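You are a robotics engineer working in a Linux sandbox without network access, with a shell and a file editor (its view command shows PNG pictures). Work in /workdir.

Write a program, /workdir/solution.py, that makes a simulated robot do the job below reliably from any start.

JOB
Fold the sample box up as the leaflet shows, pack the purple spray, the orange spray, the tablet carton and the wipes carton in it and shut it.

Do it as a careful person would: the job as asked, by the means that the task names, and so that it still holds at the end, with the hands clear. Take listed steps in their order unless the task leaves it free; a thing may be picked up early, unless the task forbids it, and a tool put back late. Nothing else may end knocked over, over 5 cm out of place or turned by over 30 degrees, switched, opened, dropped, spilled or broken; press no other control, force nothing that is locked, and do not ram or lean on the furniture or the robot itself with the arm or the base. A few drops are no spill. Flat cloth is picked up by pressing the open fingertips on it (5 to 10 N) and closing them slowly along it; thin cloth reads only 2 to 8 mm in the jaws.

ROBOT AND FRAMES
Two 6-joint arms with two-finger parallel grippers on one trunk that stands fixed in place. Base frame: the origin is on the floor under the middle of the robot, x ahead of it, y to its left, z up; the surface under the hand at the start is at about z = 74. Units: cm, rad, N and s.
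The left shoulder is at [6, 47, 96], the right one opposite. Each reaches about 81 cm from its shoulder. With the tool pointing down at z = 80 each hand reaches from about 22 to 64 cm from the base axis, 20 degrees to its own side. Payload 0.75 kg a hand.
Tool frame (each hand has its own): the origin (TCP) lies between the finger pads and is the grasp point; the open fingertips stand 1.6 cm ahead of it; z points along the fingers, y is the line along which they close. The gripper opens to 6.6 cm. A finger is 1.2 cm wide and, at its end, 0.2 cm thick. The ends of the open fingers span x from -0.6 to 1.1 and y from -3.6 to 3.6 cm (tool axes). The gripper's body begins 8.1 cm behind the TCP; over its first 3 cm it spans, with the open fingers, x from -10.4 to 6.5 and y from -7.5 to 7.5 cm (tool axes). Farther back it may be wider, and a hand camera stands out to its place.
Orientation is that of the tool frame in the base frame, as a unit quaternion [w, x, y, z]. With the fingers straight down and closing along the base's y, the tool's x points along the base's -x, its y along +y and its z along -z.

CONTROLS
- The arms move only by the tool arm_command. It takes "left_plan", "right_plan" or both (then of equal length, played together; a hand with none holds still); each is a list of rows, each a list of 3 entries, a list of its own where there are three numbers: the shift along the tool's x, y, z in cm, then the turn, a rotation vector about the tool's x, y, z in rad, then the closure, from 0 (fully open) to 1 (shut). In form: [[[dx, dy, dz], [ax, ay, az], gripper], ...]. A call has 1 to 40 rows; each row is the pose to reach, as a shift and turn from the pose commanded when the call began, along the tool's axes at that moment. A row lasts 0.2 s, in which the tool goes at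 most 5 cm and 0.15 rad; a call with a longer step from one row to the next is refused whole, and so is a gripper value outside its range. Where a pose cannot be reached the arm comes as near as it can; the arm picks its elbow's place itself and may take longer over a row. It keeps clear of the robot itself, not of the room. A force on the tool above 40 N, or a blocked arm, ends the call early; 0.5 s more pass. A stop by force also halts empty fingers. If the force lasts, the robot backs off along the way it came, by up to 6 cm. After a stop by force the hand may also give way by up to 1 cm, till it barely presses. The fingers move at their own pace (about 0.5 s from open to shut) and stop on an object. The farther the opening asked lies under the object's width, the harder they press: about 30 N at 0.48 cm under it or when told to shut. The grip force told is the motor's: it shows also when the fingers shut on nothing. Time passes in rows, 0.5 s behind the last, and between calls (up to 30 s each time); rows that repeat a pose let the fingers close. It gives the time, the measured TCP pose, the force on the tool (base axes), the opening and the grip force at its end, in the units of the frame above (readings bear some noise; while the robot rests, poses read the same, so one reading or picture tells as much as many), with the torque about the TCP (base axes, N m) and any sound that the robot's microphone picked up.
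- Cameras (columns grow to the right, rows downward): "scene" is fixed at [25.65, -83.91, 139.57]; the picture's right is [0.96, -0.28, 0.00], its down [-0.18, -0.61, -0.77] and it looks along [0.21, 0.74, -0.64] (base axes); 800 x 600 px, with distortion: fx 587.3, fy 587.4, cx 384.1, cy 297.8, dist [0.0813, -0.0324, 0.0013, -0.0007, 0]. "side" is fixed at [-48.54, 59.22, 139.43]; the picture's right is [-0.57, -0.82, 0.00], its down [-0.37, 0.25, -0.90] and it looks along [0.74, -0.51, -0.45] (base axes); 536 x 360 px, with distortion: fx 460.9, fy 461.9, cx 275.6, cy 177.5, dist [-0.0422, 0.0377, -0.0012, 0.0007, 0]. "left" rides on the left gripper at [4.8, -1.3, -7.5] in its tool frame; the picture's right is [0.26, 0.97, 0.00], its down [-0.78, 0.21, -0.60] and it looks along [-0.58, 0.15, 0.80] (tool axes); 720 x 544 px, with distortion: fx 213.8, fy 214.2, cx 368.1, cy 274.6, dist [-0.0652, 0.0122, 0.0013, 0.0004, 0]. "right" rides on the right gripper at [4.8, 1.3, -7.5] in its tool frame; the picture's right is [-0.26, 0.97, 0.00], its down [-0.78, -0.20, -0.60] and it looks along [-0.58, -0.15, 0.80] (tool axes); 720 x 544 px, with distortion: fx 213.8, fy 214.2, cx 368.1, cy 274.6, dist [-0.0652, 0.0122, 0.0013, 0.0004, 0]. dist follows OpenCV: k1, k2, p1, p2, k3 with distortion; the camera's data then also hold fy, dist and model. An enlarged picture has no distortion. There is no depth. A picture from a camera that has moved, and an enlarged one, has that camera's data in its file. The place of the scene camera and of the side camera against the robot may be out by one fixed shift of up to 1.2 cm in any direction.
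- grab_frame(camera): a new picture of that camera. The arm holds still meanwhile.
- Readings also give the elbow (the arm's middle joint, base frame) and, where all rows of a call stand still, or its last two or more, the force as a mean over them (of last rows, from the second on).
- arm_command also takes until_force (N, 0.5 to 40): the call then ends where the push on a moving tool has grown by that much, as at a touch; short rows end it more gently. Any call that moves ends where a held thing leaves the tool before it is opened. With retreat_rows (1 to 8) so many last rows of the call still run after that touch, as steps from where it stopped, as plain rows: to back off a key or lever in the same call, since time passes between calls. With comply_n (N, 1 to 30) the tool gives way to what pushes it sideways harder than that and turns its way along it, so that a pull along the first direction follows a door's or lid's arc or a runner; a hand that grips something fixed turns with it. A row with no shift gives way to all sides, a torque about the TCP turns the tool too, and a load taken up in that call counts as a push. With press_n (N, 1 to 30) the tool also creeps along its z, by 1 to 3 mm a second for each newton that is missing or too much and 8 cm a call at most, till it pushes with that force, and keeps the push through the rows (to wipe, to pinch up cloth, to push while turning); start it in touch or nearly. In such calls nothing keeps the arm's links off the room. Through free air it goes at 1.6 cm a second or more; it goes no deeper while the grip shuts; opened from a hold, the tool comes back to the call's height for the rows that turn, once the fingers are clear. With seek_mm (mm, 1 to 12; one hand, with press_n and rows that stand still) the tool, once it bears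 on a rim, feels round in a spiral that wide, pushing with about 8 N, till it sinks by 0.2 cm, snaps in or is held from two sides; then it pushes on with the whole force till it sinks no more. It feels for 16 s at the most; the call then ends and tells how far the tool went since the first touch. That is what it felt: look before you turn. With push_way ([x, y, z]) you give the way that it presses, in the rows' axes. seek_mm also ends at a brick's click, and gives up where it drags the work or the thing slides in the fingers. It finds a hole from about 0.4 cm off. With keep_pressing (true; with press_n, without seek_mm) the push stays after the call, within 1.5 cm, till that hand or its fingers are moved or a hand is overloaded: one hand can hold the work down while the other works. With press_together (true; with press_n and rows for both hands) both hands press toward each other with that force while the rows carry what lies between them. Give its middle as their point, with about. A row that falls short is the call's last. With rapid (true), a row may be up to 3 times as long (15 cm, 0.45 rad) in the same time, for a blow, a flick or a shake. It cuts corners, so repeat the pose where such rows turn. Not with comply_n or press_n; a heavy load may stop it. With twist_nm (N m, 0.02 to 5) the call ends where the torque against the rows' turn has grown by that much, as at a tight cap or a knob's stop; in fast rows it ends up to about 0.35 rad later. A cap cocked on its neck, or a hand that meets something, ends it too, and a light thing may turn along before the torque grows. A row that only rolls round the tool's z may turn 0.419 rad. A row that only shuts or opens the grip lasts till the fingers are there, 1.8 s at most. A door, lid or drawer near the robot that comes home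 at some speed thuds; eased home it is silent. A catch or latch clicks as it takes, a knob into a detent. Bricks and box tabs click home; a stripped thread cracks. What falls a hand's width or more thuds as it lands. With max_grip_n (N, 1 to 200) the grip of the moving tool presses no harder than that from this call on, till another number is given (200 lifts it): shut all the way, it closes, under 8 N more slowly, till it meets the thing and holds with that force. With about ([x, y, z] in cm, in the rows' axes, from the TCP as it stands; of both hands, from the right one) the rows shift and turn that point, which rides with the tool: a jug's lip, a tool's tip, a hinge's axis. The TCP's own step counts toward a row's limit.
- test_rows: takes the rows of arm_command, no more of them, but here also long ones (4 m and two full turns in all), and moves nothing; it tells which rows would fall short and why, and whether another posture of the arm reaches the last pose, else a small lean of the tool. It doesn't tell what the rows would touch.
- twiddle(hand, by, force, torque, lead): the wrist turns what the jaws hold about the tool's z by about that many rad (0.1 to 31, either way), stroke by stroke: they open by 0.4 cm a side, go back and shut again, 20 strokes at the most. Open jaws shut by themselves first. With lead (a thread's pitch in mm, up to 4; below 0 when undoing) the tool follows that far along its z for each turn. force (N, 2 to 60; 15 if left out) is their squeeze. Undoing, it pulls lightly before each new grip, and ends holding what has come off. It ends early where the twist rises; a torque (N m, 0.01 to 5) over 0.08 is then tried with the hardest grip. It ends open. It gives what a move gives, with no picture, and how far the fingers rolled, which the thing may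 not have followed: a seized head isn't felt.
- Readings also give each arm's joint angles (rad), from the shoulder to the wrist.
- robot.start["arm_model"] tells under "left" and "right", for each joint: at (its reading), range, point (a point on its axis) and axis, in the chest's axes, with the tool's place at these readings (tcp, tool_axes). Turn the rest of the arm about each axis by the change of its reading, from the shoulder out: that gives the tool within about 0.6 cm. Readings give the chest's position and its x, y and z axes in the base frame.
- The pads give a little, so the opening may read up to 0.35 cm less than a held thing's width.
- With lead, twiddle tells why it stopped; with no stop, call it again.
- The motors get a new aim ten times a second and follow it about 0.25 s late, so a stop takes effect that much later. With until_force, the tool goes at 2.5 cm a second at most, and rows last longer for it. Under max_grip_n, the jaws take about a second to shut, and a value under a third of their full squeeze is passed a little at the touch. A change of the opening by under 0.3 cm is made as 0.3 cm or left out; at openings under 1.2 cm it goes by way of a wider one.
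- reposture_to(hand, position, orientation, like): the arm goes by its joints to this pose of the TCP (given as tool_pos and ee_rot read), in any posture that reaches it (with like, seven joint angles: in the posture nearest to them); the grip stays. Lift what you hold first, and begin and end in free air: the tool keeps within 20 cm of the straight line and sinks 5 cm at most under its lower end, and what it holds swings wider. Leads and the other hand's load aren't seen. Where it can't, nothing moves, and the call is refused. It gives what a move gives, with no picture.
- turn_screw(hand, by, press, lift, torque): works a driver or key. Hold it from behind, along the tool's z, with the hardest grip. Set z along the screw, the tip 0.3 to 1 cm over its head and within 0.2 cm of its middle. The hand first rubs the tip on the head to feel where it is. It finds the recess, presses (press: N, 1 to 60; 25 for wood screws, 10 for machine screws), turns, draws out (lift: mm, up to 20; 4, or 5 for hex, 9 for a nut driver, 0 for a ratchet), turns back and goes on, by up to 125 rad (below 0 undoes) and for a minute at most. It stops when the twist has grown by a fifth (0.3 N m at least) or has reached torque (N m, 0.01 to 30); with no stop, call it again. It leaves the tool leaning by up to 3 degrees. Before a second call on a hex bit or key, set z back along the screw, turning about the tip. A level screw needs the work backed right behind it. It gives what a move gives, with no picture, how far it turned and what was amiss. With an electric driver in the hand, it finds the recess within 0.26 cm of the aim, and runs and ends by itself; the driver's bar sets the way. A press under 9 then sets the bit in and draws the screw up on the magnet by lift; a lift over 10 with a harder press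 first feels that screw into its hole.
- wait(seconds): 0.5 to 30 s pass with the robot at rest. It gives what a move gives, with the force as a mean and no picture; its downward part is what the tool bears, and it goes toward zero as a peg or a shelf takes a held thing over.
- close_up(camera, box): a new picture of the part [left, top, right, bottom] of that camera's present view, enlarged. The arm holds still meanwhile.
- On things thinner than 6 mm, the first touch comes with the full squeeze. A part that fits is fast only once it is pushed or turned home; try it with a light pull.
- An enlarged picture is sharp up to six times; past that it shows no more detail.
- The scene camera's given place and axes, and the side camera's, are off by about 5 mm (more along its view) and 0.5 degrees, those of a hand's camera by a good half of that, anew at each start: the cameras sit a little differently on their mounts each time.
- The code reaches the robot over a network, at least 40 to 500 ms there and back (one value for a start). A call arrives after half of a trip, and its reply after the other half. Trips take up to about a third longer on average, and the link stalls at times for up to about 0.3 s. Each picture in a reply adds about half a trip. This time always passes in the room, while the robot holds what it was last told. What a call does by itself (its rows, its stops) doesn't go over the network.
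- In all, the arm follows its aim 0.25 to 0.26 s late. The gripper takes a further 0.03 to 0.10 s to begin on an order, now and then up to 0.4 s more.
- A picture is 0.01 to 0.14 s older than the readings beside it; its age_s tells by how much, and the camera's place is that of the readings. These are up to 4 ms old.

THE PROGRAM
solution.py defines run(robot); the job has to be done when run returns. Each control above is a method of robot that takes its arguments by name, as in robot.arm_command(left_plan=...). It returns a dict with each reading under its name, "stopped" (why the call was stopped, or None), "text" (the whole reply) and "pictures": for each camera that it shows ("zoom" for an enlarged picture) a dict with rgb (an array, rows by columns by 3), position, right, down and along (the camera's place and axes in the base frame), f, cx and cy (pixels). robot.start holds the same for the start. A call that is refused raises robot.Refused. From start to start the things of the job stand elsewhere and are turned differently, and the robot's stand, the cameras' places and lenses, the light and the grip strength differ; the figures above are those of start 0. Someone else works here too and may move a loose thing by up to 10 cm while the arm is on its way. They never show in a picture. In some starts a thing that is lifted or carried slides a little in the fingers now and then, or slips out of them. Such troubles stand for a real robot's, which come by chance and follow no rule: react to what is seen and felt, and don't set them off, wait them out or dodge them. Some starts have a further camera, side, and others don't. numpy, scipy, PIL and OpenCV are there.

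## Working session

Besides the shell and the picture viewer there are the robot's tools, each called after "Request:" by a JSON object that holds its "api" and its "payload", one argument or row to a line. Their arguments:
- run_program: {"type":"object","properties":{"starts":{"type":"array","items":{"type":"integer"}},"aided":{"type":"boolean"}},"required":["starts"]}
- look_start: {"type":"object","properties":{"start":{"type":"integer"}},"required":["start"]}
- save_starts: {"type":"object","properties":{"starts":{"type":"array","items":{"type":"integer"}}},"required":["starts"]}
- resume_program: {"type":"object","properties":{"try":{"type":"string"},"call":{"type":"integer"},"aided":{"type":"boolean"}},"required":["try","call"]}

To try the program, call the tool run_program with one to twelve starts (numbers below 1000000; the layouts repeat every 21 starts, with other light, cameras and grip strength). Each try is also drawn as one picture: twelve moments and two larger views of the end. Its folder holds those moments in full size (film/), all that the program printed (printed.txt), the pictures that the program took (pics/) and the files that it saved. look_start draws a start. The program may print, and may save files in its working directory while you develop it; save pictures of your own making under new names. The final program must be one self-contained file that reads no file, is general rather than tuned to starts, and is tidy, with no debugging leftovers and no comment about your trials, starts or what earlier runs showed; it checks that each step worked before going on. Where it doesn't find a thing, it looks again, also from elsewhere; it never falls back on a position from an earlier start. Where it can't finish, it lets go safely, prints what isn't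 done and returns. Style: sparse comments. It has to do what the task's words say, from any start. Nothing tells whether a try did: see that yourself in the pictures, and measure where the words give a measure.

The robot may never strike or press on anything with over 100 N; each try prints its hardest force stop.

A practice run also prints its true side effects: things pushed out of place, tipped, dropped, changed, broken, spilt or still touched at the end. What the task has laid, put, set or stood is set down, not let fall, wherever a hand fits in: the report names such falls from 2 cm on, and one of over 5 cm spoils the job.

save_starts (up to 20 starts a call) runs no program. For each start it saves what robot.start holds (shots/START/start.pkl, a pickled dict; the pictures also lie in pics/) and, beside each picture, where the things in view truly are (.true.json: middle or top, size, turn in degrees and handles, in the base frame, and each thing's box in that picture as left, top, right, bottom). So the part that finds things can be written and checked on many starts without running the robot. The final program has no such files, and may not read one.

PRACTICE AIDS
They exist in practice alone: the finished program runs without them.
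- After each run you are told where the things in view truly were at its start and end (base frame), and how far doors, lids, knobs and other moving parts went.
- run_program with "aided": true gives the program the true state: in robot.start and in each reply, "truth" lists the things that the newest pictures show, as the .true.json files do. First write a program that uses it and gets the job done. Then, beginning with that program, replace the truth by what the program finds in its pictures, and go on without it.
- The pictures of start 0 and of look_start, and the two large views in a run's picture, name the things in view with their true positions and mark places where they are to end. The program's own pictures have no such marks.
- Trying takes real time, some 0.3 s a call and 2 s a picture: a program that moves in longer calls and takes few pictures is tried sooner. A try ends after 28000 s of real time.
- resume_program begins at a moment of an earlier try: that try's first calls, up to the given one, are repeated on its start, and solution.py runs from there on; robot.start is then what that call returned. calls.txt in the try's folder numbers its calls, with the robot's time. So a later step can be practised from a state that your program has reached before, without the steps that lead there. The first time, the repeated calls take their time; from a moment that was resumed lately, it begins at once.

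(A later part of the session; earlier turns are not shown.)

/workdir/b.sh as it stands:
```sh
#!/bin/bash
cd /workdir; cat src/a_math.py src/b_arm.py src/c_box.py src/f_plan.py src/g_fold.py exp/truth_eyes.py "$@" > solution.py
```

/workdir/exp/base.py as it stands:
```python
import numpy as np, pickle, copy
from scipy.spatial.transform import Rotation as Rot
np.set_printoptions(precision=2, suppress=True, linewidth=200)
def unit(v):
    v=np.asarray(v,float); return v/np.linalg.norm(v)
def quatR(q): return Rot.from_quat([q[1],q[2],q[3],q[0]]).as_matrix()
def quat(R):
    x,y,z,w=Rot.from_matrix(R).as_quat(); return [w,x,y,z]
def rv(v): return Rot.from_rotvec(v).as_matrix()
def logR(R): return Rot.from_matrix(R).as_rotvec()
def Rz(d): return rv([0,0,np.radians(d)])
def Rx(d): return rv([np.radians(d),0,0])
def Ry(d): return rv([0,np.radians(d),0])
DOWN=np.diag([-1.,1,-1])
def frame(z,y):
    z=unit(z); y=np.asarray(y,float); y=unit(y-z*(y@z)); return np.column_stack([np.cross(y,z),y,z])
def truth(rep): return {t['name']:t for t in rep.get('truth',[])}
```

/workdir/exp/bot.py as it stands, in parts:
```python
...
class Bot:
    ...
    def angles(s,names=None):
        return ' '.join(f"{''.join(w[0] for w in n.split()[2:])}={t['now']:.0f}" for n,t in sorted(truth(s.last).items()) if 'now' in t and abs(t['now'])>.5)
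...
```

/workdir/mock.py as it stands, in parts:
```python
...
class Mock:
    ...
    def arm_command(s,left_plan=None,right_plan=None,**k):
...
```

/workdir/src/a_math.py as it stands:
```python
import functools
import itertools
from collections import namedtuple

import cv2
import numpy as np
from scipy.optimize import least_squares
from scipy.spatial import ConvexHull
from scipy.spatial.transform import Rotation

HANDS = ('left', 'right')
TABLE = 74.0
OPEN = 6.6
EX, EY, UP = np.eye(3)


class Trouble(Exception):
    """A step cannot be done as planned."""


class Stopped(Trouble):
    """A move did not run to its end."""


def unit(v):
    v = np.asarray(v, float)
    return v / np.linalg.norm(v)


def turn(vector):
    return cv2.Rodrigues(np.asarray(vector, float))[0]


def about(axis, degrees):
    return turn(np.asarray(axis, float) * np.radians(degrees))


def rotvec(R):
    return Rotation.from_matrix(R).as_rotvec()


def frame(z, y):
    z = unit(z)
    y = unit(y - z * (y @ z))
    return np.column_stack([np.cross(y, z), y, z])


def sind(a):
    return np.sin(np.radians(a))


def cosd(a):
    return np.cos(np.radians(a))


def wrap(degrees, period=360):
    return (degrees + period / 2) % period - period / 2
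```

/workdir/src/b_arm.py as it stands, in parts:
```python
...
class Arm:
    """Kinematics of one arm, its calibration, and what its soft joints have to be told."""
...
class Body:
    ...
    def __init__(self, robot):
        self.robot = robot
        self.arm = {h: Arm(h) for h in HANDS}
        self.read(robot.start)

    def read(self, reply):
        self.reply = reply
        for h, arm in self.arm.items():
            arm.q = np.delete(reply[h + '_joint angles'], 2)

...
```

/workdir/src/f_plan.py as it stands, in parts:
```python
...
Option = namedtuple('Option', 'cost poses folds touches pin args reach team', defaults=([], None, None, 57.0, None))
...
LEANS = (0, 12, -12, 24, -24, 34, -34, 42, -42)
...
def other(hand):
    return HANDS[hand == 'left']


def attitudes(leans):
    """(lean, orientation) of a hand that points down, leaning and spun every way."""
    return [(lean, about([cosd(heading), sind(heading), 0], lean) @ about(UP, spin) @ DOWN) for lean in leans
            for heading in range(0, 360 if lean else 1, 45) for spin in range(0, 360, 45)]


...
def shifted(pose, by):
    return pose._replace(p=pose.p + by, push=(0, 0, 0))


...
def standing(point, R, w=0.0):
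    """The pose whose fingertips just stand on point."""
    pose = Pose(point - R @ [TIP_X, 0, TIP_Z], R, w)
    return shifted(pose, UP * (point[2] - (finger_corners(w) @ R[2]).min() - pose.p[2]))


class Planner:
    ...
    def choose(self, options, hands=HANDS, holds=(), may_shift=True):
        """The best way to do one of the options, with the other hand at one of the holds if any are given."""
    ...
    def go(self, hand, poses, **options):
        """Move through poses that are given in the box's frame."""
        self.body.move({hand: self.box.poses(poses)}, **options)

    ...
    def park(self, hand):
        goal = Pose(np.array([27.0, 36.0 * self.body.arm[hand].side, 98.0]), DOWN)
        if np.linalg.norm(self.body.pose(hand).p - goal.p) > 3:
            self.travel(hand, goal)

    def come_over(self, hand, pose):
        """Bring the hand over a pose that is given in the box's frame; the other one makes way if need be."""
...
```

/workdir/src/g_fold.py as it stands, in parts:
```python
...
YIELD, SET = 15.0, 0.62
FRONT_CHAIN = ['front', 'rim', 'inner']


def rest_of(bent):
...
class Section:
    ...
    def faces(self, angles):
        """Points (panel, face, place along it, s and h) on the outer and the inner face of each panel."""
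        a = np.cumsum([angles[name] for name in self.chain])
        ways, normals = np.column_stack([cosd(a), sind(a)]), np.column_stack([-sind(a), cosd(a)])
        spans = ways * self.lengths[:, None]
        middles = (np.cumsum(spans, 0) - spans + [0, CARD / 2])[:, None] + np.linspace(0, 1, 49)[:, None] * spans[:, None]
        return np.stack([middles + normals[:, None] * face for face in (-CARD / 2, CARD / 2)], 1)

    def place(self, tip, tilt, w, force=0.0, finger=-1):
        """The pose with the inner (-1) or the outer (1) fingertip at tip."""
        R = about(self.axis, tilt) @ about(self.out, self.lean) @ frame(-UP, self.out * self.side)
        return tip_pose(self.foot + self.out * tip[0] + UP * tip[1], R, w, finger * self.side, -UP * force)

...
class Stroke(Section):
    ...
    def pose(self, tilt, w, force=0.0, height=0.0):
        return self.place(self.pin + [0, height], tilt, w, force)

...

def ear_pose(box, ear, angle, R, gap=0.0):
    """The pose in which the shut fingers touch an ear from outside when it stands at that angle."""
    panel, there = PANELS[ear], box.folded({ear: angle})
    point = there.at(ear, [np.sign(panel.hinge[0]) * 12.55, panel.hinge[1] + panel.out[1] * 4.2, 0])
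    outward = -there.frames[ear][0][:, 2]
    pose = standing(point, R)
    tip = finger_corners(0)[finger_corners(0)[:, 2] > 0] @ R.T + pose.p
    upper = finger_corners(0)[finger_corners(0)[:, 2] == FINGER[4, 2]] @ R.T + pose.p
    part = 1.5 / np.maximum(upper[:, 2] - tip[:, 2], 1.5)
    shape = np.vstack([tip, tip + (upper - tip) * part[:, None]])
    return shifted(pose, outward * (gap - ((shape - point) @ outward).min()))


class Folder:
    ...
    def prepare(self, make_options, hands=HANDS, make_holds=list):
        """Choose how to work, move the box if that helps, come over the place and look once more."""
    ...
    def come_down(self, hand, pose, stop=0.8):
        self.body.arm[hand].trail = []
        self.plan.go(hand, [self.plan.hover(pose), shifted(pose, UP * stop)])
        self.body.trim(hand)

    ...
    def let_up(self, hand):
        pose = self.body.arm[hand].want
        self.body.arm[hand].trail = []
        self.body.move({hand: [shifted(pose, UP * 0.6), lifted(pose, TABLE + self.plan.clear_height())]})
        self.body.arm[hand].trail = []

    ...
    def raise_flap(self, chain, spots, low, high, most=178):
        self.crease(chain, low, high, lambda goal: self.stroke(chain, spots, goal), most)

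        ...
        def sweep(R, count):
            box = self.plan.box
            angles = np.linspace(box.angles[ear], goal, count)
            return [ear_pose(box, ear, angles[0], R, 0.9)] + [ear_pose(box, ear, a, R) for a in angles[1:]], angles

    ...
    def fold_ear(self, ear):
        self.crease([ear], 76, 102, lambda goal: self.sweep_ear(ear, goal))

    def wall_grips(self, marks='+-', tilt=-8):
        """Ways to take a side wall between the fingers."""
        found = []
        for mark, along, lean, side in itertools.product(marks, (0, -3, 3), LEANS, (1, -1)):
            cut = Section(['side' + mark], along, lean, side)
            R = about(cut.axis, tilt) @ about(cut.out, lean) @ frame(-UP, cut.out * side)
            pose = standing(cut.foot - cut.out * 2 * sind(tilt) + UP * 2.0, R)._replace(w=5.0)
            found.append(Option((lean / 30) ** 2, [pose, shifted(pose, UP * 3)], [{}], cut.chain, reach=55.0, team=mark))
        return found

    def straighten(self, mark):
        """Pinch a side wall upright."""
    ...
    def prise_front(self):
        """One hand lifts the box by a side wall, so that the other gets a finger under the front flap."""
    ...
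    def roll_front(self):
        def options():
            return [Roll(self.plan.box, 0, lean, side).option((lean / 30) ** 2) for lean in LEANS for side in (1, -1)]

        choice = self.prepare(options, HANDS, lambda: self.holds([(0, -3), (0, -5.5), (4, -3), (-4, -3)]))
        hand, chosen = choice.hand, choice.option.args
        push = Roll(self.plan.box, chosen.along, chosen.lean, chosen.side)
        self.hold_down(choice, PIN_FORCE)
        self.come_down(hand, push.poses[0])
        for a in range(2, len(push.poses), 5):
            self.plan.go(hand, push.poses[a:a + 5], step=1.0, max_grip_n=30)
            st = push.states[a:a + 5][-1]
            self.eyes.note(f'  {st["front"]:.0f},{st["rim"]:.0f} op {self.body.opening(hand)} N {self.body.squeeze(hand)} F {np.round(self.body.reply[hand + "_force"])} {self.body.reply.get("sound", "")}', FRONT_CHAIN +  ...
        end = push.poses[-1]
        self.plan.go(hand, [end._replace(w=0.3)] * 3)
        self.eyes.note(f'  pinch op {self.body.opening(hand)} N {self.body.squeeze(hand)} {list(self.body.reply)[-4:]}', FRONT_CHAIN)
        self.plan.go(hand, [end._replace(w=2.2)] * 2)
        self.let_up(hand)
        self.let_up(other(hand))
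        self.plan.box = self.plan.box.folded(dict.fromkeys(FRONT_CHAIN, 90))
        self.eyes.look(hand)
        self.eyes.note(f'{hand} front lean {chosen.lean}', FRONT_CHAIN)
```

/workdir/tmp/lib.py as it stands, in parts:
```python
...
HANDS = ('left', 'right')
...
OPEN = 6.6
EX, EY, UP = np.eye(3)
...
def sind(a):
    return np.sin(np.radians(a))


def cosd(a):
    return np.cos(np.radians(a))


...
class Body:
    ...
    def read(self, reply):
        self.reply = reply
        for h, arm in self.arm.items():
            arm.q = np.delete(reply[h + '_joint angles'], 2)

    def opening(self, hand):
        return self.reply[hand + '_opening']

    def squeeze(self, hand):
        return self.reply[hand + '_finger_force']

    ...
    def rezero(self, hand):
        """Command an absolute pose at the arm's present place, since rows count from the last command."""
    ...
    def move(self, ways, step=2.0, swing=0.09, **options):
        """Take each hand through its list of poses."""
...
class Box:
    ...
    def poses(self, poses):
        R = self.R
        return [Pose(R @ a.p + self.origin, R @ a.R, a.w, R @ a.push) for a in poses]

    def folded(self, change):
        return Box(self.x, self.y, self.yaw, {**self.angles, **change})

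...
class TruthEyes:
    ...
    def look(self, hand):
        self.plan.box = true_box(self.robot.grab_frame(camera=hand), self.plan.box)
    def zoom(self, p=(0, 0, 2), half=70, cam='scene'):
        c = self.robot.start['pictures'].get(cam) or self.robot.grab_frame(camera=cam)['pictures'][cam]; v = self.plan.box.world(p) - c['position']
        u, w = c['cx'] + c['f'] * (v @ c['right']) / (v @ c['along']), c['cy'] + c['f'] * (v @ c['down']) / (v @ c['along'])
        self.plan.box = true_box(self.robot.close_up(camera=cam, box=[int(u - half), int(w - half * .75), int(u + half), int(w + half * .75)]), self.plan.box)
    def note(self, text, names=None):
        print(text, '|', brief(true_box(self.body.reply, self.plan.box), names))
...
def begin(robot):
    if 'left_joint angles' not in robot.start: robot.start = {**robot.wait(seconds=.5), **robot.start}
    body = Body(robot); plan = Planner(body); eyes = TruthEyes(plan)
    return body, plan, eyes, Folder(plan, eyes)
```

Request:
{"api": "resume_program", "payload": {
  "try": "041_start9",
  "call": 399,
  "aided": true
}}

```text
start 9: the program ran to its end; ended at 513 s after 7 calls; force stops 1, the hardest at 40 N; side effects: sample box is still touched; picture: runs/042_start9/film.png
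truly, at the start (base frame, cm): sample box middle [38.3, -8.9, 74.1], turned 176.0 degrees; purple spray middle [27.6, 26.2, 76.1], turned -92.0 degrees; sample box inside top [38.3, -9.1, 74.3], turned 176.0 degrees; orange spray middle [27.4, 19.8, 76.1], turned -92.0 degrees; tablet carton middle [50.3, 14.1, 75.1], turned 4.0 degrees; wipes carton middle [51.7, 25.2, 75.0], turned 37.0 degrees; bottle rest middle [27.4, 23.0, 74.6], turned -92.0 degrees; sample box right side middle [26.3, -8.1, 74.1], turned to 0.0 degrees (shut 90.0, open 0.0); sample box right front ear middle [27.0, 2.6, 74.1], turned to -0.0 degrees (shut 90.0, open 0.0); sample box inner wall middle [39.4, 7.0, 74.1], turned to 0.0 degrees (shut 90.0, open 0.0); sample box right back ear middle [25.6, -18.6, 74.1], turned to 0.0 degrees (shut 90.0, open 0.0); sample box front wall middle [39.0, 1.6, 74.1], turned to -0.0 degrees (shut 90.0, open 0.0); sample box wall top middle [39.2, 4.4, 74.1], turned to -0.0 degrees (shut 90.0, open 0.0); sample box back wall middle [37.6, -19.5, 74.1], turned to -0.0 degrees (shut 90.0, open 0.0); sample box left side middle [50.3, -9.7, 74.1], turned to 0.0 degrees (shut 90.0, open 0.0); sample box right lid wing middle [25.9, -29.1, 74.1], turned to 0.0 degrees (shut 90.0, open 0.0)
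truly, at the end (base frame, cm): sample box middle [37.8, -7.1, 74.1], turned 176.0 degrees; purple spray middle [27.6, 26.2, 76.1], turned -92.0 degrees; sample box inside top [37.8, -7.3, 74.3], turned 176.0 degrees; orange spray middle [27.4, 19.8, 76.1], turned -92.0 degrees; tablet carton middle [50.3, 14.1, 75.1], turned 4.0 degrees; wipes carton middle [51.7, 25.2, 75.0], turned 37.0 degrees; sample box front wall middle [38.3, 1.1, 76.6], turned to 89.5 degrees (shut 90.0, open 0.0); sample box inner wall middle [38.2, 0.4, 76.7], turned to 100.4 degrees (shut 90.0, open 0.0); sample box wall top middle [38.3, 0.7, 79.0], turned to 78.6 degrees (shut 90.0, open 0.0); sample box back wall middle [37.1, -17.7, 74.1], turned to 0.0 degrees (shut 90.0, open 0.0); sample box right front ear middle [31.5, 1.1, 76.5], turned to 89.6 degrees (shut 90.0, open 0.0); sample box left back ear middle [44.3, -15.9, 76.6], turned to 78.1 degrees (shut 90.0, open 0.0); sample box left front ear middle [45.0, 0.3, 76.6], turned to 89.6 degrees (shut 90.0, open 0.0); sample box right back ear middle [30.3, -15.0, 76.5], turned to 78.7 degrees (shut 90.0, open 0.0); sample box left side middle [47.4, -7.7, 76.6], turned to 89.1 degrees (shut 90.0, open 0.0); sample box right side middle [28.1, -6.5, 76.6], turned to 90.1 degrees (shut 90.0, open 0.0)
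truly, parts that move: sample box right side turns from 90 (shut) to 0 (open) degrees: 0 at the start, 0 to 159.3 on the way, 90.1 at the end; sample box right front ear turns from 90 (shut) to 0 (open) degrees: -0 at the start, -72.8 to 152 on the way, 89.6 at the end; sample box inner wall turns from 90 (shut) to 0 (open) degrees: 0 at the start, 0 to 110.8 on the way, 100.4 at the end; sample box right back ear turns from 90 (shut) to 0 (open) degrees: 0 at the start, -72.7 to 152.9 on the way, 78.7 at the end; sample box front wall turns from 90 (shut) to 0 (open) degrees: -0 at the start, -0.2 to 93 on the way, 89.5 at the end; sample box wall top turns from 90 (shut) to 0 (open) degrees: -0 at the start, -0 to 97.4 on the way, 78.6 at the end; sample box back wall turns from 90 (shut) to 0 (open) degrees: -0 at the start, -0.7 to 0.1 on the way, 0 at the end; sample box left side turns from 90 (shut) to 0 (open) degrees: 0 at the start, 0 to 160.3 on the way, 89.1 at the end
op 0.85 N 33.0 F [ 1. -8. -1.] z 77.34 {} | (37.6,-7.0,-3) front=90 rim=69 inner=111 side+=89 side-=90
time_s: 501.3
left_tool_pos: [37.64, 1.1, 77.27]
left_ee_rot: [-0.042, 0.928, -0.017, 0.37]
left_force: [1.4, -8.0, -1.2]
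left_mean force: [1.58, -7.86, -1.16]
left_ft_torque: [-0.15, -0.35, 0.15]
left_opening: 0.85
left_finger_force: 33.0
left_joint angles: [1.208, 0.885, 0.0, 1.356, -0.976, 0.937, -1.347]
left_elbow: [15.6, 21.81, 110.39]
right_tool_pos: [38.31, -13.12, 76.11]
right_ee_rot: [-0.124, 0.052, 0.983, 0.123]
right_force: [-0.1, -1.4, 32.3]
right_mean force: [-0.59, -1.6, 32.62]
right_ft_torque: [-0.06, 0.16, 0.14]
right_opening: 0.0
right_finger_force: 25.7
right_joint angles: [0.661, 0.719, 0.0, 1.571, 0.443, 0.929, 0.483]
right_elbow: [25.1, -32.1, 114.61]
left joints allow a turn about the tool's z of: [1.571, -4.363]
chest position: [-0.04, 0.01, 95.99]
chest axes: [[1.0, 0.0, 0.0004], [0.0, 1.0, -0.0001], [-0.0004, 0.0001, 1.0]]
stops so far: 1, the hardest at 40 N
down hard op 0.85 N 32.6 F [ 0. -6.  0.] z 77.28 {} | (37.7,-7.0,-3) front=90 rim=69 inner=111 side+=89 side-=90
down hard op 0.85 N 32.3 F [-7.  7.  9.] z 77.31 {} | (37.7,-7.1,-3) front=90 rim=69 inner=111 side+=89 side-=90
down hard op 0.85 N 33.1 F [-13.  20.  17.] z 77.27 {} | (37.7,-7.1,-4) front=90 rim=69 inner=111 side+=89 side-=90
w 0.7 op 0.93 N 11.9 F [-12.  23.  16.] z 77.01 {} | (37.8,-7.1,-4) front=90 rim=78 inner=103 side+=89 side-=90
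w 1.0 op 0.93 N 10.3 F [-3.  2.  7.] z 76.00 {} | (37.8,-7.1,-4) front=90 rim=79 inner=102 side+=89 side-=90
open op 2.44 N 0.0 F [-1.  3.  1.] z 76.00 {} | (37.8,-7.1,-4) front=90 rim=79 inner=100 side+=89 side-=90
```

```bash
cd /workdir && cat > exp/raw.py <<'E'
def raw(robot, body, hand, shift=(0, 0, 0), rot=(0, 0, 0), w=None, n=4, **kw):
    R = body.pose(hand).R
    w = body.opening(hand) if w is None else w
    rows = [[(R.T @ np.array(shift, float) * min((i + 1) / max(n - 1, 1), 1)).tolist(), (R.T @ np.array(rot, float) * min((i + 1) / max(n - 1, 1), 1)).tolist(), float(np.clip(1 - w / OPEN, 0, 1))] for i in range(n)]
    body.read(robot.arm_command(**{hand + '_plan': rows}, **kw))
    return state(body, hand)
def state(body, hand):
    r = body.reply
    extra = [l for l in r['text'].split('\n') if not l.startswith(('left', 'right', 'chest', 'time_s', 'stops so', 'truth'))]
    return f"op {body.opening(hand)} N {body.squeeze(hand)} F {np.round(r[hand + '_force'])} z {body.pose(hand).p[2]:.2f} {str(extra)[:200]}"
E
cat > exp/m8.py <<'E'
BOX=(37.6,-7.0,-3)
def run(robot):
    body,plan,eyes,f=begin(robot)
    N=FRONT_CHAIN
    for k in range(3):
        eyes.note('down '+raw(robot,body,'left',(0,0,-0.6),w=0.7),N)
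    eyes.note('open '+raw(robot,body,'left',w=2.5),N)
    for h in HANDS: body.rezero(h)
    f.let_up('left'); f.let_up('right'); plan.park('right')
    eyes.look('left')
    eyes.zoom((0,7,2),40)
    opts=[Option((lean/30)**2,[standing(np.array([0,7.8,5.2]),R)],[{}],FRONT_CHAIN+['fore ear+','fore ear-']) for lean,R in attitudes((0,18,32))]
    hand,o,*_=plan.choose(opts,may_shift=False)
    p=o.poses[0]
    plan.come_over(hand,p); f.come_down(hand,p)
    for F in (6,12,18,24,30):
        plan.go(hand,[p._replace(push=-UP*F)]*2,step=.5)
        eyes.note(f'{hand} press {F} '+state(body,hand),N)
    f.let_up(hand); eyes.look(hand); eyes.note('after',N)
    plan.park(hand); eyes.zoom((0,7,2),40)
E
./b.sh exp/raw.py exp/m8.py
```

```text
(no output)
```

Request:
{"api": "resume_program", "payload": {
  "try": "041_start9",
  "call": 399,
  "aided": true
}}

```text
start 9: the program ran to its end; ended at 543 s after 41 calls; force stops 0; side effects: none; picture: runs/043_start9/film.png
truly, at the start (base frame, cm): sample box middle [38.3, -8.9, 74.1], turned 176.0 degrees; purple spray middle [27.6, 26.2, 76.1], turned -92.0 degrees; sample box inside top [38.3, -9.1, 74.3], turned 176.0 degrees; orange spray middle [27.4, 19.8, 76.1], turned -92.0 degrees; tablet carton middle [50.3, 14.1, 75.1], turned 4.0 degrees; wipes carton middle [51.7, 25.2, 75.0], turned 37.0 degrees; bottle rest middle [27.4, 23.0, 74.6], turned -92.0 degrees; sample box right side middle [26.3, -8.1, 74.1], turned to 0.0 degrees (shut 90.0, open 0.0); sample box right front ear middle [27.0, 2.6, 74.1], turned to -0.0 degrees (shut 90.0, open 0.0); sample box inner wall middle [39.4, 7.0, 74.1], turned to 0.0 degrees (shut 90.0, open 0.0); sample box right back ear middle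 [25.6, -18.6, 74.1], turned to 0.0 degrees (shut 90.0, open 0.0); sample box front wall middle [39.0, 1.6, 74.1], turned to -0.0 degrees (shut 90.0, open 0.0); sample box wall top middle [39.2, 4.4, 74.1], turned to -0.0 degrees (shut 90.0, open 0.0); sample box back wall middle [37.6, -19.5, 74.1], turned to -0.0 degrees (shut 90.0, open 0.0); sample box left side middle [50.3, -9.7, 74.1], turned to 0.0 degrees (shut 90.0, open 0.0); sample box right lid wing middle [25.9, -29.1, 74.1], turned to 0.0 degrees (shut 90.0, open 0.0)
truly, at the end (base frame, cm): sample box middle [37.7, -6.8, 74.2], turned 177.0 degrees; purple spray middle [27.6, 26.2, 76.1], turned -92.0 degrees; sample box inside top [37.7, -6.9, 74.3], turned 177.0 degrees; orange spray middle [27.4, 19.8, 76.1], turned -92.0 degrees; tablet carton middle [50.3, 14.1, 75.1], turned 4.0 degrees; wipes carton middle [51.7, 25.2, 75.0], turned 37.0 degrees; sample box right lid wing middle [25.5, -27.0, 74.2], turned to 0.0 degrees (shut 90.0, open 0.0); sample box lid flap middle [36.0, -36.9, 74.2], turned to 0.0 degrees (shut 90.0, open 0.0); bottle rest middle [27.4, 23.0, 74.6], turned -92.0 degrees; sample box lid middle [36.5, -27.3, 74.1], turned to 0.1 degrees (shut 90.0, open 0.0); sample box right back ear middle [30.2, -14.7, 76.5], turned to 78.7 degrees (shut 90.0, open 0.0); sample box back wall middle [37.1, -17.3, 74.2], turned to -0.1 degrees (shut 90.0, open 0.0); sample box left lid wing middle [47.5, -28.3, 74.2], turned to 0.0 degrees (shut 90.0, open 0.0); sample box left back ear middle [44.3, -15.5, 76.7], turned to 78.1 degrees (shut 90.0, open 0.0); folded teal t-shirt middle [42.7, -62.0, 76.9], turned -89.0 degrees; sample box right side middle [28.1, -6.2, 76.6], turned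 to 90.2 degrees (shut 90.0, open 0.0)
truly, parts that move: sample box right side turns from 90 (shut) to 0 (open) degrees: 0 at the start, 0 to 90.4 on the way, 90.2 at the end; sample box right front ear turns from 90 (shut) to 0 (open) degrees: -0 at the start, -0 to 87.6 on the way, 87.4 at the end; sample box inner wall turns from 90 (shut) to 0 (open) degrees: 0 at the start, 0 to 110.7 on the way, 63.5 at the end; sample box right back ear turns from 90 (shut) to 0 (open) degrees: 0 at the start, 0 to 78.7 on the way, 78.7 at the end; sample box front wall turns from 90 (shut) to 0 (open) degrees: -0 at the start, -0 to 90.5 on the way, 50.1 at the end; sample box wall top turns from 90 (shut) to 0 (open) degrees: -0 at the start, -0 to 70.1 on the way, 53.7 at the end; sample box back wall turns from 90 (shut) to 0 (open) degrees: -0 at the start, -0.8 to -0 on the way, -0.1 at the end; sample box left side turns from 90 (shut) to 0 (open) degrees: 0 at the start, 0 to 90.4 on the way, 87.4 at the end
down op 0.93 N 11.5 F [-1. -5.  0.] z 77.20 [] | (37.7,-7.0,-3) front=90 rim=70 inner=110
down op 0.93 N 12.0 F [-4. -2.  5.] z 77.24 [] | (37.7,-7.1,-3) front=90 rim=70 inner=110
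down op 0.93 N 11.1 F [-7.  6. 10.] z 77.20 [] | (37.7,-7.1,-3) front=90 rim=70 inner=110
open op 2.55 N 1.1 F [-2.  4.  0.] z 77.25 [] | (37.7,-7.1,-3) front=89 rim=69 inner=96
left press 6 op 0.0 N 26.2 F [ 0.  1. 15.] z 80.80 [] | (37.7,-6.8,-3) front=51 rim=57 inner=65
left press 12 op 0.0 N 25.8 F [-7.  9. 17.] z 80.81 [] | (37.7,-6.8,-3) front=51 rim=57 inner=65
left press 18 op 0.0 N 25.6 F [-6. 10. 22.] z 80.85 [] | (37.7,-6.8,-3) front=51 rim=57 inner=66
left press 24 op 0.0 N 25.6 F [-9. 12. 27.] z 80.90 [] | (37.7,-6.8,-3) front=51 rim=57 inner=66
left press 30 op 0.0 N 25.7 F [-7. 12. 28.] z 80.89 [] | (37.7,-6.8,-3) front=50 rim=57 inner=66
after | (37.7,-6.8,-3) front=50 rim=54 inner=64
```

```bash
cd /workdir && cat > exp/m8.py <<'E'
BOX=(37.6,-7.0,-3)
def run(robot):
    body,plan,eyes,f=begin(robot)
    N=FRONT_CHAIN
    body.rezero('left')
    a=body.pose('left')._replace(w=0.3)
    body.move({'left':[a]*3},max_grip_n=10)
    eyes.note('light '+state(body,'left'),N)
    for F,d in ((12,0),(18,.2),(22,.5),(22,1.0)):
        body.move({'left':[a._replace(p=a.p-UP*d,push=-UP*F)]*2},max_grip_n=10)
        eyes.note(f'down {F} '+state(body,'left'),N)
    a=body.pose('left')
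    body.move({'left':[a._replace(w=0.3),a._replace(w=2.5),a._replace(w=2.5)]},max_grip_n=200)
    eyes.note('open',N)
    body.rezero('right')
    f.let_up('left'); f.let_up('right'); plan.park('right')
    eyes.look('left')
    eyes.zoom((0,7,2),40)
    opts=[Option((lean/30)**2,[standing(np.array([0,7.8,5.2]),R)],[{}],FRONT_CHAIN+['fore ear+','fore ear-']) for lean,R in attitudes((0,18,32))]
    hand,o,*_=plan.choose(opts,may_shift=False)
    p=o.poses[0]
    plan.come_over(hand,p); f.come_down(hand,p)
    for F in (6,12,18,24,30):
        plan.go(hand,[p._replace(push=-UP*F)]*2,step=.5)
        eyes.note(f'{hand} press {F} '+state(body,hand),N)
    f.let_up(hand); eyes.look(hand); eyes.note('after',N)
    plan.park(hand); eyes.zoom((0,7,2),40)
E
./b.sh exp/raw.py exp/m8.py
```

```text
(no output)
```

Request:
{"api": "resume_program", "payload": {
  "try": "041_start9",
  "call": 399,
  "aided": true
}}

```text
start 9: the program ran to its end; ended at 546 s after 49 calls; force stops 0; side effects: none; picture: runs/044_start9/film.png
truly, at the start (base frame, cm): sample box middle [38.3, -8.9, 74.1], turned 176.0 degrees; purple spray middle [27.6, 26.2, 76.1], turned -92.0 degrees; sample box inside top [38.3, -9.1, 74.3], turned 176.0 degrees; orange spray middle [27.4, 19.8, 76.1], turned -92.0 degrees; tablet carton middle [50.3, 14.1, 75.1], turned 4.0 degrees; wipes carton middle [51.7, 25.2, 75.0], turned 37.0 degrees; bottle rest middle [27.4, 23.0, 74.6], turned -92.0 degrees; sample box right side middle [26.3, -8.1, 74.1], turned to 0.0 degrees (shut 90.0, open 0.0); sample box right front ear middle [27.0, 2.6, 74.1], turned to -0.0 degrees (shut 90.0, open 0.0); sample box inner wall middle [39.4, 7.0, 74.1], turned to 0.0 degrees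 (shut 90.0, open 0.0); sample box right back ear middle [25.6, -18.6, 74.1], turned to 0.0 degrees (shut 90.0, open 0.0); sample box front wall middle [39.0, 1.6, 74.1], turned to -0.0 degrees (shut 90.0, open 0.0); sample box wall top middle [39.2, 4.4, 74.1], turned to -0.0 degrees (shut 90.0, open 0.0); sample box back wall middle [37.6, -19.5, 74.1], turned to -0.0 degrees (shut 90.0, open 0.0); sample box left side middle [50.3, -9.7, 74.1], turned to 0.0 degrees (shut 90.0, open 0.0); sample box right lid wing middle [25.9, -29.1, 74.1], turned to 0.0 degrees (shut 90.0, open 0.0)
truly, at the end (base frame, cm): sample box middle [37.7, -7.1, 74.2], turned 177.0 degrees; purple spray middle [27.6, 26.2, 76.1], turned -92.0 degrees; sample box inside top [37.7, -7.2, 74.3], turned 177.0 degrees; orange spray middle [27.4, 19.8, 76.1], turned -92.0 degrees; tablet carton middle [50.3, 14.1, 75.1], turned 4.0 degrees; wipes carton middle [51.7, 25.2, 75.0], turned 37.0 degrees; sample box right lid wing middle [25.5, -27.4, 74.2], turned to 0.0 degrees (shut 90.0, open 0.0); sample box lid flap middle [36.0, -37.2, 74.2], turned to 0.0 degrees (shut 90.0, open 0.0); bottle rest middle [27.4, 23.0, 74.6], turned -92.0 degrees; sample box lid middle [36.5, -27.7, 74.1], turned to 0.1 degrees (shut 90.0, open 0.0); sample box right back ear middle [30.2, -15.0, 76.5], turned to 78.7 degrees (shut 90.0, open 0.0); sample box back wall middle [37.1, -17.6, 74.2], turned to -0.2 degrees (shut 90.0, open 0.0); sample box left lid wing middle [47.6, -28.6, 74.2], turned to 0.0 degrees (shut 90.0, open 0.0); sample box left back ear middle [44.2, -15.8, 76.6], turned to 78.1 degrees (shut 90.0, open 0.0); sample box right side middle [28.0, -6.5, 76.6], turned to 90.1 degrees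 (shut 90.0, open 0.0); folded teal t-shirt middle [42.7, -62.0, 76.9], turned -89.0 degrees
truly, parts that move: sample box right side turns from 90 (shut) to 0 (open) degrees: 0 at the start, 0 to 90.1 on the way, 90.1 at the end; sample box right front ear turns from 90 (shut) to 0 (open) degrees: -0 at the start, -0 to -0 on the way, -0 at the end; sample box inner wall turns from 90 (shut) to 0 (open) degrees: 0 at the start, 0 to 110.7 on the way, 99.5 at the end; sample box right back ear turns from 90 (shut) to 0 (open) degrees: 0 at the start, 0 to 78.7 on the way, 78.7 at the end; sample box front wall turns from 90 (shut) to 0 (open) degrees: -0 at the start, -0 to 90.5 on the way, 89.5 at the end; sample box wall top turns from 90 (shut) to 0 (open) degrees: -0 at the start, -0 to 79.8 on the way, 79.4 at the end; sample box back wall turns from 90 (shut) to 0 (open) degrees: -0 at the start, -0.2 to -0 on the way, -0.2 at the end; sample box left side turns from 90 (shut) to 0 (open) degrees: 0 at the start, 0 to 89.4 on the way, 89.4 at the end
light op 0.93 N 10.9 F [-1.  2.  0.] z 77.34 [] | (37.6,-7.0,-3) front=90 rim=70 inner=110
down 12 op 0.93 N 11.3 F [ 2. -8. 16.] z 77.06 ['heard: click, click'] | (37.6,-7.0,-3) front=90 rim=80 inner=101
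down 18 op 0.96 N 9.6 F [ 5. -9. 12.] z 75.93 [] | (37.7,-7.0,-3) front=90 rim=80 inner=101
down 22 op 0.93 N 9.5 F [ 4. -9. 20.] z 75.82 [] | (37.6,-7.0,-3) front=90 rim=80 inner=101
down 22 op 0.93 N 8.9 F [-5.  6. 21.] z 75.82 [] | (37.6,-7.0,-3) front=90 rim=80 inner=101
open | (37.7,-7.0,-3) front=90 rim=79 inner=100
left press 6 op 0.0 N 25.8 F [ 1. -4. 15.] z 81.00 [] | (37.7,-7.1,-3) front=90 rim=79 inner=100
left press 12 op 0.0 N 25.9 F [-2.  4. 18.] z 80.99 [] | (37.7,-7.1,-3) front=90 rim=79 inner=100
left press 18 op 0.0 N 25.4 F [ 3. -6. 26.] z 80.94 [] | (37.7,-7.1,-3) front=90 rim=79 inner=100
left press 24 op 0.0 N 25.4 F [-4.  5. 30.] z 80.98 [] | (37.7,-7.1,-3) front=90 rim=79 inner=100
left press 30 op 0.0 N 25.9 F [-3.  5. 29.] z 80.98 [] | (37.7,-7.1,-3) front=90 rim=79 inner=100
after | (37.7,-7.1,-3) front=90 rim=79 inner=100
```

```bash
cd /workdir
python3 - <<'E'
import re
p='src/b_arm.py'; s=open(p).read()
s=s.replace("""        self.arm = {h: Arm(h) for h in HANDS}
        self.read(robot.start)""","""        self.arm = {h: Arm(h) for h in HANDS}
        self.clicks = 0
        self.read(robot.start)""")
s=s.replace("""        self.reply = reply
        for h, arm""","""        self.reply = reply
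        self.clicks += sum(line.count('click') for line in reply['text'].splitlines() if line.startswith('heard'))
        for h, arm""")
open(p,'w').write(s)
p='src/g_fold.py'; s=open(p).read()
a=s.index("        end = push.poses[-1]\n")
s=s[:a]+'''        pinch, clicks = push.poses[-1]._replace(w=0.3), self.body.clicks
        self.plan.go(hand, [pinch] * 3)
        self.plan.go(hand, [pinch] * 3, max_grip_n=10)
        for force, depth in ((13, 0), (18, 0.3), (22, 0.7), (22, 1.2)):
            self.plan.go(hand, [shifted(pinch, -UP * depth)._replace(push=-UP * force)] * 2)
            self.eyes.note(f'  seat op {self.body.opening(hand)} N {self.body.squeeze(hand)} clicks {self.body.clicks}', FRONT_CHAIN)
            if self.body.clicks >= clicks + 2:
                break
        self.plan.go(hand, [shifted(pinch, -UP * depth)._replace(w=2.4)] * 2, max_grip_n=200)
        self.let_up(hand)
        self.let_up(other(hand))
        self.plan.box = self.plan.box.folded(LOCKED)
        self.eyes.look(hand)
        self.eyes.note(f'{hand} front lean {chosen.lean}', FRONT_CHAIN)

    def shut_lid(self):
        """One hand holds a side wall; the other lifts the lid by its flap, gets under it and takes it over."""
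        def options():
            return [Lid(self.plan.box, lean, side).option((lean / 30) ** 2) for lean in LEANS for side in (1, -1)]

        def holds():
            folds = [{}, Lid.state(Lid.HELD)]
            return [o._replace(poses=o.poses[:1] * 2, folds=folds, team=None) for o in self.wall_grips(tilt=0, alongs=(0, -3, 3, -5, 5))]

        choice = self.prepare(options, HANDS, holds)
        hand, holder, go = choice.hand, other(choice.hand), self.plan.go
        lid = Lid(self.plan.box, choice.option.args.lean, choice.option.args.side)
        names = ['back', 'lid', 'flap', 'wing+', 'wing-', 'rear ear+', 'rear ear-']
        grip = choice.hold.poses[0]._replace(w=3.0)
        shut = grip._replace(w=0.0)
        self.come_down(holder, grip)
        go(holder, [grip, shut, shut, shut._replace(push=-UP * 10)], max_grip_n=200)
        self.come_down(hand, lid.lift[0]._replace(w=3.0))
        go(hand, [lid.lift[0]._replace(w=3.0)] + lid.lift[:1] * 3, max_grip_n=20)
        go(hand, lid.lift, step=1.5)
        self.eyes.note(f'  lifted lean {lid.lean}', names)
        go(hand, lid.lift[::-1][:4], step=1.5)
        go(hand, [lid.lift[-4]._replace(w=4.0)] * 2)
        self.eyes.look(hand)
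        self.eyes.note('  let go', names)
        go(hand, [shifted(lid.lift[-4]._replace(w=4.0), UP * 5), shifted(lid.sweep[0], UP * 9 - EY * 4), shifted(lid.sweep[0], -EY * 4), lid.sweep[0]])
        for a in range(0, len(lid.sweep), 3):
            if lid.totals[a] > Lid.HELD and holder:
                go(holder, [shut, grip, grip, shifted(grip, -grip.R[:, 2] * 12)])
                self.plan.park(holder)
                holder = None
                self.eyes.zoom()
                self.eyes.note('  alone', names)
            go(hand, lid.sweep[a:a + 3], step=1.5)
            self.eyes.note(f'  {lid.totals[a:a + 3][-1]:.0f} F {np.round(self.body.reply[hand + "_force"])} {self.body.clicks}', names)
        go(hand, [lid.sweep[-1]._replace(push=-UP * 15)] * 2)
        self.eyes.zoom()
        self.eyes.note(f'  pressed {self.body.clicks}', names)
        self.let_up(hand)
        self.eyes.zoom()
        self.eyes.note('lid', names)
'''
s=s.replace("FRONT_CHAIN = ['front', 'rim', 'inner']\n","FRONT_CHAIN = ['front', 'rim', 'inner']\nLOCKED = {'front': 90.0, 'rim': 79.0, 'inner': 100.0}\n")
s=s.replace("def wall_grips(self, marks='+-', tilt=-8):","def wall_grips(self, marks='+-', tilt=-8, alongs=(0, -3, 3)):").replace("itertools.product(marks, (0, -3, 3), LEANS, (1, -1))","itertools.product(marks, alongs, LEANS, (1, -1))")
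s=s.replace('''def ear_pose(''','''class Lid(Section):
    """The lid is lifted by its flap; shut fingers then take it over from behind."""
    HELD = 112

    def __init__(self, box, lean, side):
        super().__init__(['back', 'lid', 'flap'], 0, lean, side)
        self.lift, self.sweep = [], []
        self.lifts, self.totals = np.linspace(0, 55, 12), np.linspace(12, 180, 29)
        for total in self.lifts:
            point = self.faces({**self.state(total), 'flap': 90 - 0.3 * total})[2, :, 24].mean(0)
            self.lift.append(self.place(point, 0.7 * total, 0.0, finger=0))
        for total in self.totals:
            tilt = np.interp(total, (70, 180), (-50, -15))
            steep, depth = max(total, 112 + tilt), np.interp(total, (90, 150), (2.2, 5.0))
            edge = self.faces({**self.state(total), 'flap': 90})[1, 0, -1]
            self.sweep.append(self.place(edge - depth * np.array([cosd(steep), sind(steep)]), tilt, 0.0))

    @staticmethod
    def state(total):
        lid = max(min(total / 4, 12), total - 90)
        return {'back': total - lid, 'lid': lid}

    def option(self, cost):
        keys = [0, 8, 13, 17]
        poses = [self.lift[0]._replace(w=3.0), self.lift[-1]] + [self.sweep[k] for k in keys]
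        folds = [self.state(total) for total in (0, self.lifts[-1], *self.totals[keys])]
        return Option(cost, poses, folds, ['lid', 'flap'], None, self)


def ear_pose(''')
open(p,'w').write(s)
E
cat > exp/m1.py <<'E'
def run(robot):
    body,plan,eyes,f=begin(robot)
    for m in '+-':
        f.raise_flap(['side' + m], (0, 3, -3, 5.5, -5.5), 86, 96, 164)
    for ear in ('fore ear+', 'fore ear-', 'rear ear+', 'rear ear-'):
        f.fold_ear(ear)
    for m in '+-':
        if plan.box.angles['side' + m] < 86: f.straighten(m)
    f.prise_front()
    f.roll_front()
    for m in '+-':
        f.raise_flap(['wing' + m], (0, 2, -2), 84, 94, 166)
    f.raise_flap(['flap'], (0, 3, -3), 84, 94, 166)
    eyes.zoom((0,-10,2),100)
    f.shut_lid()
E
./b.sh exp/m1.py; cat mock.py; time python3 mock.py 9 2>&1 | tail -32 | cut -c1-200
```

```text
"""kinematics-only stand-in to catch crashes and reach errors: python3 mock.py START [start.pkl]"""
import sys,json,runpy,os,pickle
exec(open('/workdir/exp/base.py').read()); exec(open('/workdir/exp/kin.py').read())
class Mock:
    class Refused(Exception): pass
    def __init__(s,n):
        s.start=pickle.load(open(f'/workdir/shots/{n}/start.pkl','rb')); T={}
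        for c in ['scene','left','right','side']:
            for t in json.load(open(f'/workdir/shots/{n}/pics/000_{c}.true.json'))['things']: T[t['name']]=t
        s.start['truth']=list(T.values()); s.T=[]; s.t=0; s.K={h:Kin(h) for h in('left','right')}; s.calls=0
        s.cmd={h:(np.array(s.start[h+'_tool_pos']),DOWN) for h in s.K}; s.q={h:joints(s.start,h) for h in s.K}; s.g={h:0 for h in s.K}
    def rep(s):
        s.calls+=1; r={'stopped':None,'text':'time','time_s':round(s.t,1),'truth':s.T,'pictures':{}}
        for h in s.K:
            q=s.q[h].copy(); q[1]+=0.018; p,R=s.K[h].fk(q)
            r.update({h+'_tool_pos':p.tolist(),h+'_ee_rot':quat(R),h+'_joint angles':np.insert(q,2,0).tolist(),h+'_force':[0,0,0],h+'_ft_torque':[0,0,0],h+'_opening':6.6*(1-s.g[h]),h+'_finger_force':0})
        return r
    def arm_command(s,left_plan=None,right_plan=None,**k):
        for h,P in(('left',left_plan),('right',right_plan)):
            if not P: continue
            assert 1<=len(P)<=40; p0,R0=s.cmd[h]; pp,RR=p0,R0
            for d,a,g in P:
                p,R=p0+R0@d,R0@rv(a); assert 0<=g<=1
                if np.linalg.norm(p-pp)>5 or np.linalg.norm(logR(RR.T@R))>.15: raise s.Refused(f'step {np.linalg.norm(p-pp)} {np.linalg.norm(logR(RR.T@R))}')
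                q=s.K[h].ik(p,R,s.q[h]); assert q is not None,(h,p); s.q[h]=q; pp,RR=p,R; s.g[h]=g
            s.cmd[h]=(p,R); n=len(P)
        s.t+=n*.2+1; return s.rep()
    def reposture_to(s,hand,position,orientation,like=None):
        s.cmd[hand]=(np.array(position),quatR(orientation)); s.q[hand]=s.K[hand].ik(*s.cmd[hand]); assert s.q[hand] is not None; s.t+=2; return s.rep()
    def test_rows(s,**k): return {'text':'ok'}
    def wait(s,seconds): s.t+=seconds; return s.rep()
    def grab_frame(s,camera): return {'pictures':{camera:s.start['pictures'][camera]},'truth':s.T}
    def close_up(s,camera,box): return {'pictures':{'zoom':s.start['pictures'][camera]},'truth':s.T}
if __name__=='__main__':
    m=Mock(int(sys.argv[1])); os.makedirs('/tmp/mk',exist_ok=True); os.chdir('/tmp/mk')
    runpy.run_path('/workdir/solution.py')['run'](m); print('mock ok',m.t,m.calls)
  55,19 op 0.2999999999999997 N 0 F [0 0 0]  | (36.8,-6.9,-4) front=27 rim=0 inner=0 side+=91 side-=91 fore ear+=89 fore ear-=89
  89,27 op 0.2999999999999997 N 0 F [0 0 0]  | (36.8,-6.9,-4) front=27 rim=0 inner=0 side+=91 side-=91 fore ear+=89 fore ear-=89
  92,50 op 0.507753977100991 N 0 F [0 0 0]  | (36.8,-6.9,-4) front=27 rim=0 inner=0 side+=91 side-=91 fore ear+=89 fore ear-=89
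  91,71 op 4.851735195343076 N 0 F [0 0 0]  | (36.8,-6.9,-4) front=27 rim=0 inner=0 side+=91 side-=91 fore ear+=89 fore ear-=89
  91,90 op 4.084315409176059 N 0 F [0 0 0]  | (36.8,-6.9,-4) front=27 rim=0 inner=0 side+=91 side-=91 fore ear+=89 fore ear-=89
  91,90 op 2.6558702825374225 N 0 F [0 0 0]  | (36.8,-6.9,-4) front=27 rim=0 inner=0 side+=91 side-=91 fore ear+=89 fore ear-=89
  91,90 op 0.9910127378002255 N 0 F [0 0 0]  | (36.8,-6.9,-4) front=27 rim=0 inner=0 side+=91 side-=91 fore ear+=89 fore ear-=89
  seat op 0.2999999999999997 N 0 clicks 0 | (36.8,-6.9,-4) front=27 rim=0 inner=0
  seat op 0.2999999999999997 N 0 clicks 0 | (36.8,-6.9,-4) front=27 rim=0 inner=0
  seat op 0.2999999999999997 N 0 clicks 0 | (36.8,-6.9,-4) front=27 rim=0 inner=0
  seat op 0.2999999999999997 N 0 clicks 0 | (36.8,-6.9,-4) front=27 rim=0 inner=0
left front lean -42 | (36.8,-6.9,-4) front=90 rim=79 inner=100
right lean -12 plan 77 0/3.839237880110412/0N 0/3.839237880110412/0N 0/3.839237880110412/0N 0/3.839237880110412/0N | (36.8,-6.9,-4) wing+=38
right lean -12 plan 159 38/1.0146558321282024(1.21)/0N | (36.8,-6.9,-4) wing+=89
right lean 0 plan 77 0/3.839237880110412/0N 0/3.839237880110412/0N 0/3.839237880110412/0N 0/3.839237880110412/0N | (38.3,-6.9,-4) wing-=38
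right lean 12 plan 159 38/1.0146558321282024(1.21)/0N | (38.3,-6.9,-4) wing-=89
right lean 0 plan 74 0/3.924001913002002/0N 0/3.924001913002002/0N 0/3.924001913002002/0N 0/3.924001913002002/0N | (38.3,-6.9,-4) flap=37
right lean 0 plan 159 37/0.9724127371888497(1.17)/0N | (38.3,-6.9,-4) flap=89
Traceback (most recent call last):
  File "/workdir/mock.py", line 36, in <module>
    runpy.run_path('/workdir/solution.py')['run'](m); print('mock ok',m.t,m.calls)
    ~~~~~~~~~~~~~~~~~~~~~~~~~~~~~~~~~~~~~~~~~~~~~^^^
  File "/workdir/solution.py", line 1149, in run
    f.shut_lid()
    ~~~~~~~~~~^^
  File "/workdir/solution.py", line 1067, in shut_lid
    choice = self.prepare(options, HANDS, holds)
  File "/workdir/solution.py", line 809, in prepare
    choice = self.plan.choose(make_options(), hands, make_holds())
  File "/workdir/solution.py", line 573, in choose
    raise Trouble('no hand can get there')
<run_path>.Trouble: no hand can get there
real	0m12.417s
user	0m12.286s
sys	0m0.124s
```

```bash
cd /workdir && sed -i '/f.shut_lid()/d' exp/m1.py && ./b.sh exp/m1.py && python3 mock.py 9 2>&1 | tail -1
```

```text
mock ok 688.5999999999998 243
```

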